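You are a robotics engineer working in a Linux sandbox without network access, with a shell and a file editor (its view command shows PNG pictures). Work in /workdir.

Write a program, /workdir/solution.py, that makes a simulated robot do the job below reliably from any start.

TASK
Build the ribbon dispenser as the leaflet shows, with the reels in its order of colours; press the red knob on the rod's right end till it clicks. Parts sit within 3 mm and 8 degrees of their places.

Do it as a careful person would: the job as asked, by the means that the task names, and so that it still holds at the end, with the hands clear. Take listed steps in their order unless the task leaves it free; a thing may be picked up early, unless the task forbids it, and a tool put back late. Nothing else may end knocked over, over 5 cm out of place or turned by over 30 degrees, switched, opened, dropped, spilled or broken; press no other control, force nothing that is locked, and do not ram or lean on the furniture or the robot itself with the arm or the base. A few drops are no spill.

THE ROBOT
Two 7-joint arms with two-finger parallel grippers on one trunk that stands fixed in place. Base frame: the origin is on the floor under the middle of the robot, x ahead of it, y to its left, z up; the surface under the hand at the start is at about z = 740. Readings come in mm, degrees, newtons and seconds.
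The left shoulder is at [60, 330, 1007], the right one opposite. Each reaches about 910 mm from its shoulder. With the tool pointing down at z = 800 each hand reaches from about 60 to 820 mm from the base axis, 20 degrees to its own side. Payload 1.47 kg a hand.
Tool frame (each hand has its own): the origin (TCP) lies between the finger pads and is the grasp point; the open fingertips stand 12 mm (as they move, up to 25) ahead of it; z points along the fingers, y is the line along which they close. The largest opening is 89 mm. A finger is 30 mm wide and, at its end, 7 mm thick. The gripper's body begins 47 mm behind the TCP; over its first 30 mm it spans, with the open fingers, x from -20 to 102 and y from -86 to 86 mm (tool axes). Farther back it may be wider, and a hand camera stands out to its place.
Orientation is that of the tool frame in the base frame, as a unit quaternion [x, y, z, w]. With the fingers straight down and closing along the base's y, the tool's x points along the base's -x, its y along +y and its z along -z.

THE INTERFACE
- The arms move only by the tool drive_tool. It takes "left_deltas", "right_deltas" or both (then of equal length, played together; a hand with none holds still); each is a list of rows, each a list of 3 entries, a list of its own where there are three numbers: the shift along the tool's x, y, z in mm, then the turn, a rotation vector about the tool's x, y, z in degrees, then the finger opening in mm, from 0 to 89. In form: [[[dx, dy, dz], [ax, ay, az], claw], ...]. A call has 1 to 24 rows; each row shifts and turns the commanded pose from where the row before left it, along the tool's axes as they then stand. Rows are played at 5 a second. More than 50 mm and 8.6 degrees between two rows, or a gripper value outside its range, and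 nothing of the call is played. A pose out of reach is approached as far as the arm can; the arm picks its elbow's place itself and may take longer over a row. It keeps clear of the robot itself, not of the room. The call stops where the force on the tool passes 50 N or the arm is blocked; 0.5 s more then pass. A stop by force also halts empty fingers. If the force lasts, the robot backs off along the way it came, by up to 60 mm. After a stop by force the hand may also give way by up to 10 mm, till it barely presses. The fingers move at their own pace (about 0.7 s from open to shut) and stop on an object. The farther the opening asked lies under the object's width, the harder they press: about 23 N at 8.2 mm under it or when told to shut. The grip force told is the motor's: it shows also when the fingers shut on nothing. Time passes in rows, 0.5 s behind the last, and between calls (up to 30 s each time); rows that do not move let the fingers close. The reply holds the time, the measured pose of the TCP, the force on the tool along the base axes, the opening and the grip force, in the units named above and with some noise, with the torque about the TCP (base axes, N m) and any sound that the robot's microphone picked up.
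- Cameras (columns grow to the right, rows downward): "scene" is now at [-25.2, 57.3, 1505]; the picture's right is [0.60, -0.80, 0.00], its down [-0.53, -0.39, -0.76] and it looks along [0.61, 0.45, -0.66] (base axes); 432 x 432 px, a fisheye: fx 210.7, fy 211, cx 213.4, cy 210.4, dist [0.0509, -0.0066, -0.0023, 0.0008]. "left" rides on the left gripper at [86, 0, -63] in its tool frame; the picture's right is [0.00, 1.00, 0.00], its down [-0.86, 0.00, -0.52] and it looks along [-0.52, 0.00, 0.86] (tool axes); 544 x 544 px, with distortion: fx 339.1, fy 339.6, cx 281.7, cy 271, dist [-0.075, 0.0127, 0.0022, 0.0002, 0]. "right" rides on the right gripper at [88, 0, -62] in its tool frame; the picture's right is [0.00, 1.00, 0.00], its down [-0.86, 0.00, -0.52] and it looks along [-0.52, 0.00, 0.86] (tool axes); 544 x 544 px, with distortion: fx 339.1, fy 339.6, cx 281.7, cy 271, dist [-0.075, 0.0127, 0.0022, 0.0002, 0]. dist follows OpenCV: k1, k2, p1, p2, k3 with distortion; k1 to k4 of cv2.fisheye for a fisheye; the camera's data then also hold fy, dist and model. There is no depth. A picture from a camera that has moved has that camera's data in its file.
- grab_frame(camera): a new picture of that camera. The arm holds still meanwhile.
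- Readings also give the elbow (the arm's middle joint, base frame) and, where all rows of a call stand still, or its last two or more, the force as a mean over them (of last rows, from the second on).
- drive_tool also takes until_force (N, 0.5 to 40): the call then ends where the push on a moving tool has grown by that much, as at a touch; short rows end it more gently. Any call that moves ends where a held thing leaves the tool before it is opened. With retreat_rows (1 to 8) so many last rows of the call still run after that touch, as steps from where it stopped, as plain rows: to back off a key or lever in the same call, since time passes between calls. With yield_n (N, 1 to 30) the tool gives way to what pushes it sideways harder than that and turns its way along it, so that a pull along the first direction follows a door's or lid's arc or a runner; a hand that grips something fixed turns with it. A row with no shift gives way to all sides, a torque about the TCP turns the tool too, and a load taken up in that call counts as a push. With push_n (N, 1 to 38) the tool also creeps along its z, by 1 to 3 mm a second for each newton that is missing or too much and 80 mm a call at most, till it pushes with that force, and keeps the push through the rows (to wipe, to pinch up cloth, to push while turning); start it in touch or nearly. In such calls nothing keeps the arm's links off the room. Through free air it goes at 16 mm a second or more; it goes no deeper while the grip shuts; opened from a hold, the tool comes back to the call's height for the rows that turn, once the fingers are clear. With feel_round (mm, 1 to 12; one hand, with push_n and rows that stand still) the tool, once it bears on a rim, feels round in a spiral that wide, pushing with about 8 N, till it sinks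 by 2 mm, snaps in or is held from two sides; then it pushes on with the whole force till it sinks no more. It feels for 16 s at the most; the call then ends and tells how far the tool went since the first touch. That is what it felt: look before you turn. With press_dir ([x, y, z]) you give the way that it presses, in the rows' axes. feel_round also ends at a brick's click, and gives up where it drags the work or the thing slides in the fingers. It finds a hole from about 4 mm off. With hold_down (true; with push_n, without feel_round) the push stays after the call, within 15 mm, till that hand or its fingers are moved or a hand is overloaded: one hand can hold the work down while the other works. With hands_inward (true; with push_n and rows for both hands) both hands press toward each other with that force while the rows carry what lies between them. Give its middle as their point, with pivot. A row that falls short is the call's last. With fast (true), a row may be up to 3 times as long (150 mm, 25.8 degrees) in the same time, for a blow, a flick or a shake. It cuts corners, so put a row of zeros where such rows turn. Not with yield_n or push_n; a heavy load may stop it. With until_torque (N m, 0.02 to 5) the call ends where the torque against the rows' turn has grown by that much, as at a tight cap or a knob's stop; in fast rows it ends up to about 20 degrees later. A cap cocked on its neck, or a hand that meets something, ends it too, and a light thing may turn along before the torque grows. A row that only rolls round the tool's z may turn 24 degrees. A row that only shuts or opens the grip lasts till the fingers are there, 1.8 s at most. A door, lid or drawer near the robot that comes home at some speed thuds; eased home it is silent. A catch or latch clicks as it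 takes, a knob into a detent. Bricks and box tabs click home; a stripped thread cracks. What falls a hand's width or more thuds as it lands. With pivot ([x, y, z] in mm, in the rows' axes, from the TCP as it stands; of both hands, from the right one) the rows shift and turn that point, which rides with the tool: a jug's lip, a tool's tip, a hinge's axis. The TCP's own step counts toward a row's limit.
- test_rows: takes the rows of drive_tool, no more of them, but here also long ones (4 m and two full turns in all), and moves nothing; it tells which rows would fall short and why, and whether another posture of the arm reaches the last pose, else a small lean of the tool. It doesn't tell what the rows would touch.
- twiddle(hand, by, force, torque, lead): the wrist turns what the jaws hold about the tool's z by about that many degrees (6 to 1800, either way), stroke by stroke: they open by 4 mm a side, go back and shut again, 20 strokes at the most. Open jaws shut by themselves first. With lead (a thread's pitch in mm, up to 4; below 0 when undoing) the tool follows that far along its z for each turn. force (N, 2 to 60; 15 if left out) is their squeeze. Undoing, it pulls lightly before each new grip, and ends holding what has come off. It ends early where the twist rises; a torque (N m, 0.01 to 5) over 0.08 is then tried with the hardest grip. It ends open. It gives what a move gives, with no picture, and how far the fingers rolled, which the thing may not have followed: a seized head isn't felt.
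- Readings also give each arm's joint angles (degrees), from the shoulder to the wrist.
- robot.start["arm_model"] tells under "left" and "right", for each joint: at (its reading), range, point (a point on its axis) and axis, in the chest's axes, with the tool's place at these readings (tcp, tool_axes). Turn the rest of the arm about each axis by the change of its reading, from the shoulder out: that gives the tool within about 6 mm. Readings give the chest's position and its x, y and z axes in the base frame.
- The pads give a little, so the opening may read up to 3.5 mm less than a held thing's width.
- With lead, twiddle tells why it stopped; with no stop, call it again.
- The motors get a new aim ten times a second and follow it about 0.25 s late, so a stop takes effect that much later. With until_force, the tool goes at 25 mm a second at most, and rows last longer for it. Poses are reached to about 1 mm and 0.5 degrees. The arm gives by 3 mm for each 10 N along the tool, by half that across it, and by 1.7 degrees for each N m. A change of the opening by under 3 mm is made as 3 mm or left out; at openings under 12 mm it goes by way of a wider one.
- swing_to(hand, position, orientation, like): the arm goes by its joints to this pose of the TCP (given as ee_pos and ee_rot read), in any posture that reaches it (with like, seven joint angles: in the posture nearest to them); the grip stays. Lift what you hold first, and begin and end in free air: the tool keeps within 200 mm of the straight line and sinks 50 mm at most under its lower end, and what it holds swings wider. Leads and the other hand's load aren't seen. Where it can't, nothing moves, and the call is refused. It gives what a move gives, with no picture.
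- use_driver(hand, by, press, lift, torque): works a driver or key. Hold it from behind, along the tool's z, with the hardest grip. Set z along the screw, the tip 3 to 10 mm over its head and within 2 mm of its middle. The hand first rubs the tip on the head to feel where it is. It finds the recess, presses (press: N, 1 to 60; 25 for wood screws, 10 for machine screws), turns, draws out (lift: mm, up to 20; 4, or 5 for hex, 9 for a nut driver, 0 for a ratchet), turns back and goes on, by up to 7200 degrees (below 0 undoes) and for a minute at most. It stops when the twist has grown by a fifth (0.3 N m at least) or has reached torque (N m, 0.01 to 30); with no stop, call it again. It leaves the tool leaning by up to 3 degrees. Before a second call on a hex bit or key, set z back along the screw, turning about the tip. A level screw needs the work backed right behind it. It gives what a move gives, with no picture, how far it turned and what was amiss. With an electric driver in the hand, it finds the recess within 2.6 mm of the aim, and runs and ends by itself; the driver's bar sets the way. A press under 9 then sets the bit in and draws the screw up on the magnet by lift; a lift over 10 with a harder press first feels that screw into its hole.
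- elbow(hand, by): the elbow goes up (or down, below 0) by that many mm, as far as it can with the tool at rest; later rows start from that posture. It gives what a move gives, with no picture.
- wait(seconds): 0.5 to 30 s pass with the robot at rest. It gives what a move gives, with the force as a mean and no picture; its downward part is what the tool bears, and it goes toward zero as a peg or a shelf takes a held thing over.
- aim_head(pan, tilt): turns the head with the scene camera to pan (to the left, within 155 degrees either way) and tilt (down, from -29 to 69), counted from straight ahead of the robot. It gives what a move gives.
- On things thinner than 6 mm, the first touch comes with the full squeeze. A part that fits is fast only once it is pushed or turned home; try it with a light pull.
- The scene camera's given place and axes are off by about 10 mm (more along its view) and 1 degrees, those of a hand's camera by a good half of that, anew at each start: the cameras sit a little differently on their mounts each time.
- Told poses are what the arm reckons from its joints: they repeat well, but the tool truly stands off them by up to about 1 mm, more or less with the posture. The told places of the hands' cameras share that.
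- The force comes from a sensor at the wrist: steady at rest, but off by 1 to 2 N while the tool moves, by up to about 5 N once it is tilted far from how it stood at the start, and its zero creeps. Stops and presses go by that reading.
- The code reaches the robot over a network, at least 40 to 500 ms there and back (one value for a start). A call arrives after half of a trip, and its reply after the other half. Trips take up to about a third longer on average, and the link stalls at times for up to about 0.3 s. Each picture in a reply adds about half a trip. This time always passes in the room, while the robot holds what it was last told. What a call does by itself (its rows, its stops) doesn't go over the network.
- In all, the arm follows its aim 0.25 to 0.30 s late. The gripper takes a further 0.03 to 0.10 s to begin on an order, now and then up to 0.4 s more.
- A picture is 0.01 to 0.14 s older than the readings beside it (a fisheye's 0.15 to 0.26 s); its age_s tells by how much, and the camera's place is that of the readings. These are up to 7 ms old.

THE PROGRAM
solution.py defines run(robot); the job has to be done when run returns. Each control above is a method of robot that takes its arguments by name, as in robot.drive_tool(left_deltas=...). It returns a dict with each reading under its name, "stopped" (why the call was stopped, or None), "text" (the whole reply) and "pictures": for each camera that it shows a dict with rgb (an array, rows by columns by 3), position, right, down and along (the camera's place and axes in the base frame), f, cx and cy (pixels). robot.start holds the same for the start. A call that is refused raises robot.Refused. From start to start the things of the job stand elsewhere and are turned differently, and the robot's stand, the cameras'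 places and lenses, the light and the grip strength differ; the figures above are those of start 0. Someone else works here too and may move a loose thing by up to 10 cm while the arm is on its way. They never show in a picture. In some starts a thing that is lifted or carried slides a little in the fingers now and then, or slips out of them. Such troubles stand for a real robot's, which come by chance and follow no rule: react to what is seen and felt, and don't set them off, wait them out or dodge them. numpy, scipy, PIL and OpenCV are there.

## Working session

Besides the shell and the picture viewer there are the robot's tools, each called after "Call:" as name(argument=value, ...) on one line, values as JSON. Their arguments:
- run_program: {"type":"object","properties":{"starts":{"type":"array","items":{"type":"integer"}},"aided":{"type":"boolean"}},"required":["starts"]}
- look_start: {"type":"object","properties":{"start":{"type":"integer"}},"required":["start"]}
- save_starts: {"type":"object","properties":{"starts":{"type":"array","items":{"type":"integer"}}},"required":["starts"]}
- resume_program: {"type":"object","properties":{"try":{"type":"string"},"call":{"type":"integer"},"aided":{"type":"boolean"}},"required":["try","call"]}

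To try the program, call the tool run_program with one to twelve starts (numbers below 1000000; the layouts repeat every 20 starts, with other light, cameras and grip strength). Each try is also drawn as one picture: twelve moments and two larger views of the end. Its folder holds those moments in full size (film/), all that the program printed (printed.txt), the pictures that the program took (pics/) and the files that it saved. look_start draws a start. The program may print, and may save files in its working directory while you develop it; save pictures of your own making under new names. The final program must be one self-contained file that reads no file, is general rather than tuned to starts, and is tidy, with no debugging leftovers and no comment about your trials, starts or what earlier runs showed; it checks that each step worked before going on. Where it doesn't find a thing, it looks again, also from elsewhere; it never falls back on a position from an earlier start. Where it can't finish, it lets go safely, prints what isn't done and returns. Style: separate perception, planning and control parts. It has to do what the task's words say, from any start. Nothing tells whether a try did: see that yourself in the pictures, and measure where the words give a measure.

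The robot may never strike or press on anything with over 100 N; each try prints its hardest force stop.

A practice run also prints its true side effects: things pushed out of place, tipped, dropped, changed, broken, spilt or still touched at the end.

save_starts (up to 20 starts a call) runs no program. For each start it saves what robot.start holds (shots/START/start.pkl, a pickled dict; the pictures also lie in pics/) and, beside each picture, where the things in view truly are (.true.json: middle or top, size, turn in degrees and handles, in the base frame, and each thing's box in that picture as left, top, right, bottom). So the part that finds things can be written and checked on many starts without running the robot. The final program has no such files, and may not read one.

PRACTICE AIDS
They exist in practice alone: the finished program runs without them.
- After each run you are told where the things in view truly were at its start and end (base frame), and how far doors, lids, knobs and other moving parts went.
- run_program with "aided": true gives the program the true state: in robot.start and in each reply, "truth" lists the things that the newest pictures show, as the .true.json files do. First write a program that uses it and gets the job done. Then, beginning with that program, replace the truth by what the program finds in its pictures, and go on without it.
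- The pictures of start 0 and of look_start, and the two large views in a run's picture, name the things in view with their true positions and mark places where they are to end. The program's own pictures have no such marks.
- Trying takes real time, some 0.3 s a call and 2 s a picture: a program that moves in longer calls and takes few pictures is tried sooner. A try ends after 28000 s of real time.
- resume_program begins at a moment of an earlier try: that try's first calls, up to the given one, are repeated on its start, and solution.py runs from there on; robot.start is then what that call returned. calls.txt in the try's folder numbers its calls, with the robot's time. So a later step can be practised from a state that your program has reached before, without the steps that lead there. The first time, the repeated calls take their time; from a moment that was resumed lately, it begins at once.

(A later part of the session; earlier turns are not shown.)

```bash
cd /workdir; cat dev/fitcore.py; cat dev/cam.py; cat solution.py | tail -50
```

```text
# development copy of the fitter with free dimensions
import sys,pickle,glob
exec(open('/workdir/src/a_geometry.py').read())
from PIL import Image
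np.set_printoptions(precision=2,suppress=True,linewidth=200)
import os
GAMMA=float(os.environ.get('GAMMA',1))
class Shape:
    def __init__(s,lines,solid,lo,hi,outline=(),counts=None):
        s.lines=[np.asarray(l,float) for l in lines]; s.solid=solid; s.lo=np.array(lo,float); s.hi=np.array(hi,float); s.outline=outline
        P=[];T=[];s.counts=[];G=[]
        for i,l in enumerate(s.lines):
            d=np.diff(l,axis=0); run=np.r_[0,np.cumsum(np.linalg.norm(d,axis=1))]
            n=max(1,int(run[-1]/2.0)) if counts is None else counts[i]; s.counts.append(n)
            at=(np.arange(n)+.5)/n*run[-1]; k=np.clip(np.searchsorted(run,at)-1,0,len(d)-1)
            P.append(l[k]+unit(d[k])*(at-run[k])[:,None]); T.append(unit(d[k])); G+= [i]*n
        s.P=np.vstack(P) if P else np.zeros((0,3)); s.T=np.vstack(T) if T else np.zeros((0,3)); s.G=np.array(G,int)
    def edges(s,eye):
        P=[s.P];T=[s.T];G=[s.G]
        rho=np.hypot(eye[1],eye[2]); ph=np.arctan2(eye[2],eye[1])
        for i,(x0,r0,x1,r1,n) in enumerate(s.outline):
            c=(r0+(r1-r0)/(x1-x0)*(eye[0]-x0))/rho
            c=np.clip(c,-1,1)
            for sg in(-1,1):
                a=ph+sg*np.arccos(c); e=np.array([0,np.cos(a),np.sin(a)]); A=e*r0+[x0,0,0]; B=e*r1+[x1,0,0]
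                f=(np.arange(n)+.5)/n; P.append(A+f[:,None]*(B-A)); T.append(np.tile(unit(B-A),(n,1))); G.append(np.full(n,1000+2*i+(sg>0)))
        return np.vstack(P),np.vstack(T),np.concatenate(G)
    def hides(s,P,eye):
        d=eye-P; L=np.linalg.norm(d,axis=1); d=d/L[:,None]+1e-9
        a=(s.lo-P)/d; b=(s.hi-P)/d
        t0=np.maximum(np.minimum(a,b).max(1),0.6); t1=np.minimum(np.maximum(a,b).min(1),L)
        k=np.flatnonzero(t1>t0); out=np.zeros(len(P),bool)
        t=t0[k,None]+(t1-t0)[k,None]*(np.linspace(0.03,.99,28)**1.4)
        Q=P[k,None]+d[k,None]*t[...,None]
        out[k]=s.solid(Q[...,0],Q[...,1],Q[...,2]).any(1); return out
def rect(x0,x1,y0,y1,z): 
    c=[(x0,y0,z),(x1,y0,z),(x1,y1,z),(x0,y1,z)]
    return [[c[i],c[(i+1)%4]] for i in range(4)]
def ring(x,r,z=0): 
    a=np.linspace(0,2*np.pi,73); return np.c_[np.full(73,x),r*np.cos(a),z+r*np.sin(a)]
def board(L=92,W=45,top=12,pitch=31,sw=3.4,sl=22.4,sy=10,rx=11,r0=16,r1=22,rt=21,counts=None):
    lines=rect(-L,L,-W,W,top)
    for k in range(6): x=(k-2.5)*pitch; lines+=rect(x-sw,x+sw,sy-sl,sy+sl,top)
    for k in range(5):
        x=(k-2)*pitch
        for s in(-1,1): lines+=rect(x-rx,x+rx,sy+s*r0,sy+s*r1,rt)
    def solid(x,y,z):
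        u=np.abs(x-pitch*np.clip(np.round(x/pitch),-2,2)); v=np.abs(y-sy)
        return ((z<top-.1)&~((np.abs(u-pitch/2)<sw+.1)&(v<sl+.1)))|((u<rx-.1)&(v>r0+.1)&(v<r1-.1)&(z<rt-.1))
    return Shape(lines,solid,[-L+.1,-W+.1,0],[L-.1,W-.1,rt],counts=counts)
def block(L,W,top,counts=None):
    return Shape(rect(-L,L,-W,W,top),lambda x,y,z:z<top-.1,[-L+.1,-W+.1,0],[L-.1,W-.1,top],counts=counts)
def plate(arm=False,t=3,w=22,sh=12,R=14,hz=40,hr=5,ab=10.2,ae=52,n0=38,n1=47,nb=19,at=30,ar=31,aj=21.5,ch=1,counts=None):
    d=np.hypot(w,hz-sh); a=np.arctan2(sh-hz,w)+np.arccos(R/d)
    an=np.linspace(a,np.pi-a,25); arc=np.c_[R*np.cos(an),hz+R*np.sin(an)]
    pre=[(-w+ch,0),(w-ch,0),(w,ch),(w,sh)]
    if arm:
        yj=-w+(aj-sh)/(arc[-1,1]-sh)*(arc[-1,0]+w)
        post=[(yj,aj),(-ar,at),(-n0,at),(-n0,nb),(-n1,nb),(-n1,at),(-ae,at),(-ae,ab),(-w,ab),(-w,ch)]
    else: post=[(-w,sh),(-w,ch)]
    poly=np.vstack([pre,arc,post]); lines=[]
    segs=[[pre[i],pre[i+1]] for i in (0,2)]+[[pre[-1],arc[0]],arc,[arc[-1],post[0]]]+[[post[i],post[i+1]] for i in range(len(post)-1)]
    for x in(-t,t):
        lines+=[np.c_[np.full(len(q),x),np.array(q,float)] for q in segs]+[ring(x,hr,hz)]
    lines+=[[(-t,)+tuple(c),(t,)+tuple(c)] for c in [(w-.3,.3),(-w+.3,.3)]+(post[1:-2] if arm else [])]
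    m=np.zeros((560,760),np.uint8); cv2.fillPoly(m,[np.round((poly+[53,1])*10).astype(np.int32)],1); cv2.circle(m,(530,int(10*hz+10)),int(hr*10),0,-1); m=cv2.erode(m,np.ones((5,5)))>0
    return Shape(lines,lambda x,y,z:m[np.clip((z*10+10.5).astype(int),0,559),np.clip((y*10+530.5).astype(int),0,759)],[-t+.1,-ae if arm else -w,0],[t-.1,w,hz+R],counts=counts)
def lathe(prof,rings,sil,bore=(0,0),counts=None):
    prof=np.array(prof,float)
    return Shape([ring(*r) for r in rings],lambda x,y,z:(np.hypot(y,z)<np.interp(x,prof[:,0],prof[:,1])-.12)&~((np.hypot(y,z)<bore[0]+.1)&(x<bore[1])),[prof[0,0]+.1,-prof[:,1].max(),-prof[:,1].max()],[prof[-1,0]-.1,prof[:,1].max(),prof[:,1].max()],sil,counts)
def reel(h=11,R=28,fl=1.5,rr=26,o=22,i=12,b=7,counts=None):
    return lathe([(-h,R),(-h+fl,R),(-h+fl+.01,rr),(h-fl-.01,rr),(h-fl,R),(h,R)],[(s*h,r) for s in(-1,1) for r in(R,o,i,b)]+[(s*(h-fl),R) for s in(-1,1)][:0]+[(s*(h-fl),rr) for s in(-1,1)],[(-h+fl,rr,h-fl,rr,8)],(b,99),counts)
def rod(h=96.5,r=4,R=11,hl=16,c0=3,q0=8,c1=1.5,q1=9.5,tc=2,tr=2.5,counts=None):
    pr=[(-h,q0),(-h+c0,R),(-h+hl-c1,R),(-h+hl,q1),(-h+hl+.01,r),(h-tc,r),(h,tr)]
    return lathe(pr,[pr[k] for k in(0,1,2,3,4,5,6)],[pr[1]+pr[2]+(6,),pr[4]+pr[5]+(60,),pr[0]+pr[1]+(2,),pr[5]+pr[6]+(1,)],counts=counts)
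def knob(h=9.5,R=11,c0=1.5,q0=9.5,c1=3,q1=8,b=5.3,counts=None):
    pr=[(-h,q0),(-h+c0,R),(h-c1,R),(h,q1)]
    return lathe(pr,pr+[(-h,b)],[pr[1]+pr[2]+(8,),pr[2]+pr[3]+(2,)],counts=counts)
def bar(h=86.5,r=4,R=6.5,f=3,counts=None):
    pr=[(-h,R),(-h+f,R),(-h+f+.01,r),(h-f-.01,r),(h-f,R),(h,R)]
    return lathe(pr,[pr[k] for k in(0,1,4,5)],[pr[2]+pr[3]+(60,),pr[0]+pr[1]+(2,),pr[4]+pr[5]+(2,)],counts=counts)
class Link:
    def __init__(s,pose,spread=(0,)*6): s.pose=np.array(pose,float); s.mean=s.pose.copy(); s.spread=np.array(spread,float)
def chainpose(ch):
    T=np.eye(4)
    for l in ch: T=T@l.pose
    return T
class Model:
    def __init__(s,fn,free=(),/,**kw):
        import inspect
        s.fn=fn; s.kw={k:v.default for k,v in inspect.signature(fn).parameters.items() if k!='counts'}; s.kw.update(kw); s.free=list(free); s.shape=fn(**s.kw); s.kw0=dict(s.kw)
class Body:
    def __init__(s,model,*chain,only=None): s.model=model; s.chain=chain; s.only=only
class Lens:
    def __init__(s,spread=(0,0,0,0)): s.x=np.zeros(4); s.spread=np.array(spread,float)
class View:
    def __init__(s,pic,lens,*chain,name=''):
        s.pic=pic; s.chain=chain; s.lens=lens; s.name=name
        s.img=cv2.GaussianBlur(255*(pic['rgb'].astype(np.float32)/255)**GAMMA,(0,0),.6)
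        s.mask=np.ones(s.img.shape[:2],bool)
    def project(s,P,lx=None):
        p=s.pic; lx=s.lens.x if lx is None else lx
        Q=carry(inverse(chainpose(s.chain)),P); z=np.maximum(Q[:,2],1e-3); x=Q[:,0]/z;y=Q[:,1]/z; d=p['dist']
        r2=np.minimum(x*x+y*y,4); k=1+r2*(d[0]+lx[3]/100+r2*(d[1]+r2*d[4]))
        u=x*k+2*d[2]*x*y+d[3]*(r2+2*x*x); v=y*k+d[2]*(r2+2*y*y)+2*d[3]*x*y
        g=1+lx[0]/100
        return np.c_[u*p['f']*g+p['cx']+lx[1],v*p['fy']*g+p['cy']+lx[2]]
def campose(p): return frame(p['position'],p['right'],p['along'])
def toolpose(r,h):
    T=shift(*r[h+'_ee_pos']); T[:3,:3]=Rotation.from_quat(r[h+'_ee_rot']).as_matrix(); return T
NOM=frame([86.5,0,-62.8],[0,1,0],[-.5165,0,.8563])
def observe(v,bodies,rng):
    from scipy.spatial import cKDTree
    eye=chainpose(v.chain)[:3,3]; out=[]
    bs=[b for b in bodies if b.only is None or v.name in b.only]
    poses=[chainpose(b.chain) for b in bs]
    for b,T in zip(bs,poses):
        e=carry(inverse(T),eye); P,Tn,G=b.model.shape.edges(e); W=carry(T,P); uv=v.project(W)
        ok=(uv>4).all(1)&(uv<539).all(1); ok[ok]=v.mask[uv[ok,1].astype(int),uv[ok,0].astype(int)]
        for c,U in zip(bs,poses):
            Ui=inverse(U); k=np.flatnonzero(ok); ok[k]=~c.model.shape.hides(carry(Ui,W[k]),carry(Ui,eye))
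        k=np.flatnonzero(ok)
        if len(k)<3: continue
        W=W[k];uv=uv[k]; t=v.project(W+.2*Tn[k]@T[:3,:3].T)-uv; t=unit(t); n=np.c_[-t[:,1],t[:,0]]
        S=np.arange(-rng-1,rng+1.01,.5)
        pr=0
        for o in(-1.2,0,1.2):
            q=(uv[:,None]+S[None,:,None]*n[:,None]+o*t[:,None]).astype(np.float32); pr=pr+cv2.remap(v.img,q[...,0],q[...,1],cv2.INTER_LINEAR)/3
        g=np.linalg.norm(pr[:,2:]-pr[:,:-2],axis=2); S=S[1:-1]; e_=255*(np.maximum(pr,0)/255)**(1/GAMMA); g2=np.linalg.norm(e_[:,2:]-e_[:,:-2],axis=2)
        pk=(g[:,1:-1]>=g[:,:-2])&(g[:,1:-1]>g[:,2:]); sc=np.where(pk,g[:,1:-1]*np.exp(-.5*(S[1:-1]/(rng*.5))**2),0)
        j=sc.argmax(1)+1; i=np.arange(len(j)); a,m,c=g[i,j-1],g[i,j],g[i,j+1]
        off=S[j]+.25*(a-c)/np.minimum(a-2*m+c,-1e-6); w=np.clip((g2[i,j]-3)/12,0,1)*(sc.max(1)>0)
        out.append(dict(b=b,k=k,W=W,uv=uv,n=n,off=np.clip(off,-rng,rng),w=w,e=e,T=T,G=G[k],v=v))
    if out:
        U=np.vstack([o['uv'] for o in out]); N=np.vstack([o['n'] for o in out]); pr=cKDTree(U).query_pairs(5,output_type='ndarray')
        d=np.abs(((U[pr[:,0]]-U[pr[:,1]])*N[pr[:,0]]).sum(1)); par=np.abs((N[pr[:,0]]*N[pr[:,1]]).sum(1))>.95
        bad=np.zeros(len(U),bool); bad[pr[par&(d>.7)&(d<3.0)].ravel()]=True; i=0
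        for o in out: o['w']=o['w']*np.where(bad[i:i+len(o['w'])],.1,1); i+=len(o['w'])
    return out
def fit(views,bodies,ranges=(8,6,4,3,2,2,2),dims=False,sig=1.0):
    links=[]
    for x in list(views)+list(bodies):
        for l in x.chain:
            if l.spread.any() and not any(l is q for q in links): links.append(l)
    lenses=[]
    for v in views:
        if v.lens.spread.any() and v.lens not in lenses: lenses.append(v.lens)
    models=[]
    for b in bodies:
        if dims and b.model.free and b.model not in models: models.append(b.model)
    col={};n=0
    for l in links: col[id(l)]=n;n+=6
    for l in lenses: col[id(l)]=n;n+=4
    for m in models: col[id(m)]=n;n+=len(m.free)
    for rng in ranges:
        obs=[o for v in views for o in observe(v,bodies,rng)]
        alt={id(m):[m.fn(**{**m.kw,k:m.kw[k]+.05},counts=m.shape.counts) for k in m.free] for m in models}
        Js=[]
        for o in obs:
            v,b,W=o['v'],o['b'],o['W']; g=np.stack([((v.project(W+.1*e)-o['uv'])*o['n']).sum(1)*10 for e in np.eye(3)],1)
            J=np.zeros((len(W),n))
            for ch,sg in((b.chain,1),(v.chain,-1)):
                F=np.eye(4)
                for l in ch:
                    F=F@l.pose
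                    if id(l) in col:
                        gl=g@F[:3,:3]; J[:,col[id(l)]:col[id(l)]+6]+=sg*np.c_[gl,np.cross(carry(inverse(F),W),gl)*np.pi/180]
            if id(v.lens) in col:
                for i in range(4): J[:,col[id(v.lens)]+i]=((v.project(W,v.lens.x+np.eye(4)[i]*.1)-o['uv'])*o['n']).sum(1)*10
            if id(b.model) in col:
                for i,sh in enumerate(alt[id(b.model)]): J[:,col[id(b.model)]+i]=((carry(o['T'],sh.edges(o['e'])[0][o['k']])-W)*g).sum(1)/.05
            Js.append(J)
        J=np.vstack(Js); r=np.concatenate([o['off'] for o in obs]); w0=np.concatenate([o['w'] for o in obs])
        sp=np.concatenate([l.spread for l in links+lenses]+[np.full(len(m.free),2.) for m in models]); dv=np.concatenate([untwist(inverse(l.mean)@l.pose) for l in links]+[l.x for l in lenses]+[[m.kw[k]-m.kw0[k] for k in m.free] for m in models])
        pw=1/np.maximum(sp,1e-4)**2; x=np.zeros(n)
        for c in (rng/2,rng/3,rng/4,rng/4):
            w=w0/(1+((r-J@x)/c)**2)**2/sig**2
            H=(J*w[:,None]).T@J+np.diag(pw); x=np.linalg.solve(H,J.T@(w*r)-pw*dv)
        for l in links: l.pose=l.pose@twist(x[col[id(l)]:][:6])
        for l in lenses: l.x=l.x+x[col[id(l)]:][:4]
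        for m in models:
            for i,k in enumerate(m.free): m.kw[k]+=x[col[id(m)]+i]
            m.shape=m.fn(**m.kw)
    ok=w0>.5
    print('n',len(r),'med',np.median(np.abs(r[ok])).round(3),'inl',(np.abs(r[ok])<.7).mean().round(3))
    return obs
def draw(v,obs,sc=3,crop=None):
    im=cv2.resize(v.pic['rgb'],None,fx=sc,fy=sc,interpolation=cv2.INTER_CUBIC)
    for o in obs:
        if o['v'] is v:
            for uv,off,w in zip(o['uv'],o['off'],o['w']):
                cv2.circle(im,tuple(np.round((uv+.5)*sc-.5).astype(int).tolist()),1,(0,255,0) if abs(off)<.7 and w>.3 else (255,0,255) if w>.3 else (0,160,255),-1)
    if crop: im=im[crop[1]*sc:crop[3]*sc,crop[0]*sc:crop[2]*sc]
    return im[::-1,::-1]
def finger(s=1,a=15.5,i0=0.,pt=-1.5,ao=15.5,o=7,tp=0.,tb=0.,counts=None):
    # own frame: tip at z = 0, gripping face at y = 0
    lines=[[(-a,s*i0,pt-4),(-a,s*i0,-34)],[(-a+4,s*i0,pt),(a-4,s*i0,pt)],[(ao,s*o,-4),(ao,s*o,-16)],[(ao-2,s*2.8,tp),(ao-2,s*6.3,tp)]]
    lo,hi=sorted((s*.3,s*6.7))
    return Shape(lines,lambda x,y,z:z<-1,[-14,lo,-42],[14,hi,-2],counts=counts)
def tipz(w): return np.sqrt(55**2-(w/2-8.9)**2)-30.9
def shell(w):
    k=tipz(w)
    def solid(x,y,z):
        y=np.abs(y)-w/2
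        return ((np.abs(x)<12)&(y>.5)&(y<12.5)&(z<k-10))|((np.abs(x)<17)&(y>0.5)&(y<17+(k-41-z)*1.6)&(z<k-39))|((np.abs(x)<22)&(z<-46))
    return Shape([],solid,[-22,-90,-100],[22,90,k-10])
class Fixed:
    free=()
    def __init__(s,sh): s.shape=sh
import numpy as np, cv2
def project(pic,P):
    P=np.asarray(P,float); sh=P.shape[:-1]
    Q=(P.reshape(-1,3)-pic['position'])@np.array([pic['right'],pic['down'],pic['along']]).T
    z=np.maximum(Q[:,2],1e-3); x=Q[:,0]/z; y=Q[:,1]/z; d=pic['dist']
    if pic['model']=='fisheye':
        r=np.hypot(Q[:,0],Q[:,1])+1e-9; th=np.arctan2(r,Q[:,2]); t2=th*th
        k=th*(1+t2*(d[0]+t2*(d[1]+t2*(d[2]+t2*d[3]))))/r
        u,v=Q[:,0]*k,Q[:,1]*k
    else:
        r2=np.minimum(x*x+y*y,4); k=1+r2*(d[0]+r2*(d[1]+r2*d[4]))
        u=x*k+2*d[2]*x*y+d[3]*(r2+2*x*x); v=y*k+d[2]*(r2+2*y*y)+2*d[3]*x*y
    return np.stack([u*pic['f']+pic['cx'],v*pic['fy']+pic['cy']],-1).reshape(sh+(2,))
def rays(pic,uv):
    uv=np.asarray(uv,float).reshape(-1,1,2)
    K=np.array([[pic['f'],0,pic['cx']],[0,pic['fy'],pic['cy']],[0,0,1]])
    if pic['model']=='fisheye': n=cv2.fisheye.undistortPoints(uv,K,np.array(pic['dist'],float))
    else: n=cv2.undistortPointsIter(uv,K,np.array(pic['dist'],float),None,None,(3,30,1e-6))
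    n=n.reshape(-1,2); d=np.c_[n,np.ones(len(n))]@np.array([pic['right'],pic['down'],pic['along']])
    return d/np.linalg.norm(d,axis=1)[:,None]
def ortho(pic,origin,ex,ey,xr,yr,res):
    xs=np.arange(xr[0],xr[1],res); ys=np.arange(yr[1],yr[0],-res)
    X,Y=np.meshgrid(xs,ys)
    P=np.asarray(origin,float)+X[...,None]*np.asarray(ex)+Y[...,None]*np.asarray(ey)
    uv=project(pic,P).astype(np.float32)
    return cv2.remap(pic['rgb'],uv[...,0],uv[...,1],cv2.INTER_CUBIC)
def grid(im,xr,yr,res,step=10):
    im=im.copy()
    for x in np.arange(np.ceil(xr[0]/step)*step,xr[1],step):
        c=int(round((x-xr[0])/res)); im[:,c]=im[:,c]*0.6+np.array([0,255,255])*0.4; cv2.putText(im,'%d'%x,(c+2,12),0,0.4,(255,255,0),1)
    for y in np.arange(np.ceil(yr[0]/step)*step,yr[1],step):
        r=int(round((yr[1]-y)/res))
        if r<im.shape[0]: im[r]=im[r]*0.6+np.array([0,255,255])*0.4; cv2.putText(im,'%d'%y,(2,r-2),0,0.4,(255,255,0),1)
    return im
    return (SIDE[hand] * (heading(tool) - bearing(hand, tool[:3, 3]))) % 360.0
def looking_at(point, distance, yaw, pitch):
    tool = turn(z=yaw) @ turn(y=31.1 - pitch) @ FINGERS_DOWN
    camera = tool @ CAMERA_MOUNT
    return shift(*(np.asarray(point) - distance * camera[:3, 2] - camera[:3, 3])) @ tool
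class Arms:
    def __init__(s, robot):
        s.robot=robot; s.reading=robot.start; s.aim={h:s.pose(h) for h in HANDS}; s.opening={h:OPEN for h in HANDS}
    def pose(s,h):
        T=shift(*s.reading[h+'_ee_pos']); T[:3,:3]=Rotation.from_quat(s.reading[h+'_ee_rot']).as_matrix(); return T
    def wound(s,h):
        w=winding(h,s.aim[h]); j=s.reading[h+'_joint angles'][6]+180
        return w+360*np.round((j-w)/360)
    def track(s,h,goals,step=40,astep=8):
        a=s.aim[h]; w=s.wound(h); out=[]
        for b in goals:
            w2=winding(h,b)
            if abs(wrap(w2-w))<20: w2=w+wrap(w2-w)
            spin=SIDE[h]*(w2-w)+bearing(h,b[:3,3])-bearing(h,a[:3,3]); ya=heading(a)
            la=turn(z=-ya)@shift(*-a[:3,3])@a; lb=turn(z=-ya-spin)@shift(*-b[:3,3])@b
            n=max(1,int(np.ceil(max(np.linalg.norm(b[:3,3]-a[:3,3])/step,(abs(spin)+apart(la,lb)[1])/astep))))
            for i in range(1,n+1): f=i/n; out.append(shift(*(a[:3,3]*(1-f)+b[:3,3]*f))@turn(z=ya+spin*f)@blend(la,lb,f))
            a=b; w=w2
        return out
    def play(s,tracks,still=0,**kw):
        n=max(map(len,tracks.values()))+still; rows={}
        for h,t in tracks.items():
            t=[s.aim[h]]+t; t=t+[t[-1]]*(n+1-len(t)); d=[untwist(inverse(a)@b) for a,b in zip(t,t[1:])]
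            rows[h]=[[x[:3].tolist(),x[3:].tolist(),float(s.opening[h])] for x in d]; s.aim[h]=t[-1]
        for i in range(0,n,24):
            s.reading=s.robot.drive_tool(**{h+'_deltas':r[i:i+24] for h,r in rows.items()},**kw)
            if s.reading['stopped']: print('stopped',s.reading['stopped']); break
        for h in tracks:
            d,a=apart(s.aim[h],s.pose(h))
            if s.reading['stopped'] or d>3 or a>2: print('off',h,d,a); s.aim[h]=s.pose(h)
    def go(s,still=0,step=40,astep=8,opts={},**goals): s.play({h:s.track(h,g if isinstance(g,list) else [g],step,astep) for h,g in goals.items()},still,**opts)
    def pic(s,h,name):
        import pickle
        g=s.robot.grab_frame(camera=h)
        pickle.dump(dict(pic=g['pictures'][h],hand=h,truth=g.get('truth'),reply={k:v for k,v in s.reading.items() if k!='pictures'}),open(name+'.pkl','wb'))
def run(robot):
    A=Arms(robot)
    V=[(([520,230,740],440,12,17),([520,-120,740],440,-3,17)),
       (([680,260,740],440,15,30),([680,-60,740],400,0,30)),
       (([450,330,740],330,60,15),([450,20,740],320,-25,15)),
       (([480,100,740],280,35,25),([450,-260,740],300,-70,15))]
    for i,(l,r) in enumerate(V):
        A.go(left=looking_at(*l),right=looking_at(*r),still=2)
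        print(i,A.reading['t'],A.reading['left_joint angles'],A.reading['right_joint angles'],round(A.wound('left')-180),round(A.wound('right')-180))
        A.pic('left',f'l{i}'); A.pic('right',f'r{i}')
```

```bash
cd /workdir; cat dev/mont.py; cat dev/fit2.py; ls runs/007_start0 runs/007_start0/pics; python3 - <<'E'
import pickle
d=pickle.load(open('runs/007_start0/l0.pkl','rb'))
for t in d['truth']: print(t)
E
```

```text
import sys,pickle,numpy as np
from PIL import Image
# usage: mont.py out cols scale rot files...
out,cols,sc,rot=sys.argv[1],int(sys.argv[2]),float(sys.argv[3]),int(sys.argv[4])
ims=[]
for f in sys.argv[5:]:
    if f.endswith('.pkl'):
        d=pickle.load(open(f,'rb')); d=d.get('pic',d); im=Image.fromarray(d['rgb'])
    else: im=Image.open(f).convert('RGB')
    if rot: im=im.rotate(rot)
    ims.append(im.resize((int(im.width*sc),int(im.height*sc)),Image.BICUBIC))
w=max(i.width for i in ims);h=max(i.height for i in ims)
W=Image.new('RGB',(w*cols,h*((len(ims)+cols-1)//cols)))
for i,im in enumerate(ims): W.paste(im,((i%cols)*w,(i//cols)*h))
W.save(out)
exec(open('/workdir/dev/fitcore.py').read())
sys.path.insert(0,'dev'); from cam import grid
mo,le=pickle.load(open('dev/cal1_1.pkl','rb'))
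def mk(f,h):
    d=pickle.load(open(f,'rb')); L=Lens(); L.x=le[h]
    v=View(d['pic'],L,Link(toolpose(d['reply'],h)),Link(NOM),Link(mo[h])); v.reply=d['reply']; return v
def o(v,F,xr,yr,res,gamma=.55):
    X,Y=np.meshgrid(np.arange(xr[0],xr[1],res),np.arange(yr[1],yr[0],-res))
    uv=v.project(carry(F,np.stack([X,Y,0*X],-1).reshape(-1,3))).reshape(X.shape+(2,)).astype(np.float32)
    im=cv2.remap(v.pic['rgb'],uv[...,0],uv[...,1],cv2.INTER_CUBIC)
    return grid((255*(im/255)**gamma).astype(np.uint8),xr,yr,res)
if __name__=='__main__':
    ims=[]
    for w in(89,22):
        v=mk(f'runs/006_start1/g{w}_r.pkl','right'); T=toolpose(v.reply,'right')
        ims.append(o(v,T@frame([15,0,0],[0,1,0],[1,0,0]),(-70,70),(-50,35),.17))
    row=[]
    for w in(0,89):
        v=mk(f'runs/006_start1/g{w}_l.pkl','left'); T=toolpose(v.reply,'right')
        row.append(o(v,T@frame([-15,0,0],[0,1,0],[1,0,0]),(-100,100),(-170,40),.2429))
    a=np.hstack(ims); b=np.hstack(row); b=cv2.resize(b,(a.shape[1],b.shape[0]))
    Image.fromarray(np.vstack([a,b])).save('pics/a.png')
runs/007_start0:
calls.txt
film
film.png
l0.pkl
l1.pkl
l2.pkl
l3.pkl
pics
printed.txt
r0.pkl
r1.pkl
r2.pkl
r3.pkl
solution.py

runs/007_start0/pics:
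000_left.json
000_left.png
000_right.json
000_right.png
000_scene.json
000_scene.png
005_left.json
005_left.png
006_right.json
006_right.png
008_left.json
008_left.png
009_right.json
009_right.png
011_left.json
011_left.png
012_right.json
012_right.png
015_left.json
015_left.png
016_right.json
016_right.png
{'name': 'dispenser board', 'centre': [458.0, 187.0, 750.0], 'size': [184.0, 90.0, 21.0], 'yaw': 71.0, 'tilt': 0, 'foot_top_z': [740.0, 761.0]}
{'name': 'end cheek', 'centre': [352.0, -89.0, 771.0], 'size': [6.0, 74.0, 54.0], 'yaw': -5.0, 'tilt': 0, 'foot_top_z': [744.0, 798.0]}
{'name': 'reel divider', 'centre': [316.0, -70.0, 771.0], 'size': [6.0, 44.0, 54.0], 'yaw': -5.0, 'tilt': 0, 'foot_top_z': [744.0, 798.0]}
{'name': 'reel divider', 'centre': [392.0, -77.0, 771.0], 'size': [6.0, 44.0, 54.0], 'yaw': -5.0, 'tilt': 0, 'foot_top_z': [744.0, 798.0]}
{'name': 'reel divider', 'centre': [429.0, -80.0, 771.0], 'size': [6.0, 44.0, 54.0], 'yaw': -5.0, 'tilt': 0, 'foot_top_z': [744.0, 798.0]}
{'name': 'reel divider', 'centre': [505.0, -87.0, 771.0], 'size': [6.0, 44.0, 54.0], 'yaw': -5.0, 'tilt': 0, 'foot_top_z': [744.0, 798.0]}
{'name': 'end cheek', 'centre': [466.0, -98.0, 771.0], 'size': [6.0, 74.0, 54.0], 'yaw': -5.0, 'tilt': 0, 'foot_top_z': [744.0, 798.0]}
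{'name': 'ribbon reel', 'centre': [527.0, 353.0, 778.0], 'size': [56.0, 56.0, 22.0], 'yaw': -3.0, 'tilt': 90, 'foot_top_z': [750.0, 806.0]}
{'name': 'ribbon reel', 'centre': [365.0, 363.0, 778.0], 'size': [56.0, 56.0, 22.0], 'yaw': 177.0, 'tilt': 90, 'foot_top_z': [750.0, 806.0]}
{'name': 'ribbon reel', 'centre': [581.0, 350.0, 778.0], 'size': [56.0, 56.0, 22.0], 'yaw': 176.0, 'tilt': 90, 'foot_top_z': [750.0, 806.0]}
{'name': 'ribbon reel', 'centre': [473.0, 357.0, 778.0], 'size': [56.0, 56.0, 22.0], 'yaw': 176.0, 'tilt': 90, 'foot_top_z': [750.0, 806.0]}
{'name': 'ribbon reel', 'centre': [419.0, 360.0, 778.0], 'size': [56.0, 56.0, 22.0], 'yaw': 176.0, 'tilt': 90, 'foot_top_z': [750.0, 806.0]}
{'name': 'reel rod', 'centre': [309.0, 136.0, 764.0], 'size': [22.0, 21.0, 193.0], 'yaw': -177.0, 'tilt': 90, 'foot_top_z': [751.0, 777.0]}
{'name': 'guide bar', 'centre': [245.0, 130.0, 764.0], 'size': [13.0, 13.0, 173.0], 'yaw': -177.0, 'tilt': 90, 'foot_top_z': [756.0, 772.0]}
{'name': 'rod knob', 'centre': [277.0, 132.0, 759.0], 'size': [22.0, 22.0, 19.0], 'yaw': -177.0, 'tilt': 90, 'foot_top_z': [747.0, 771.0]}
{'name': 'upright holder', 'centre': [411.0, -79.0, 747.0], 'size': [224.0, 64.0, 14.0], 'yaw': -5.0, 'tilt': 0, 'foot_top_z': [740.0, 754.0]}
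```

View /workdir/start0/pics/000_scene.png

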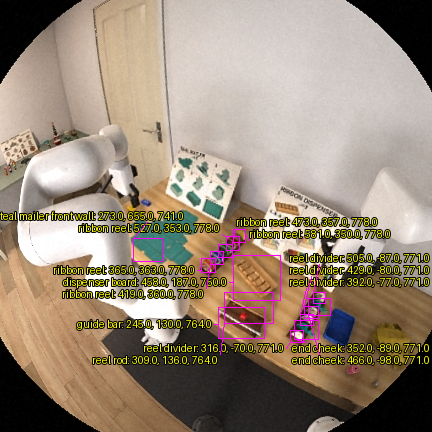

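```bash
cd /workdir; python3 dev/mont.py pics/a.png 4 0.75 0 runs/007_start0/{l,r}{0,1,2,3}.pkl; python3 dev/mont.py pics/b.png 5 0.6 0 runs/007_start{0,1,2,3,4}/l0.pkl runs/007_start{0,1,2,3,4}/r0.pkl runs/007_start{5,6,7,8,9}/l0.pkl runs/007_start{5,6,7,8,9}/r0.pkl
```

```text
(no output)
```

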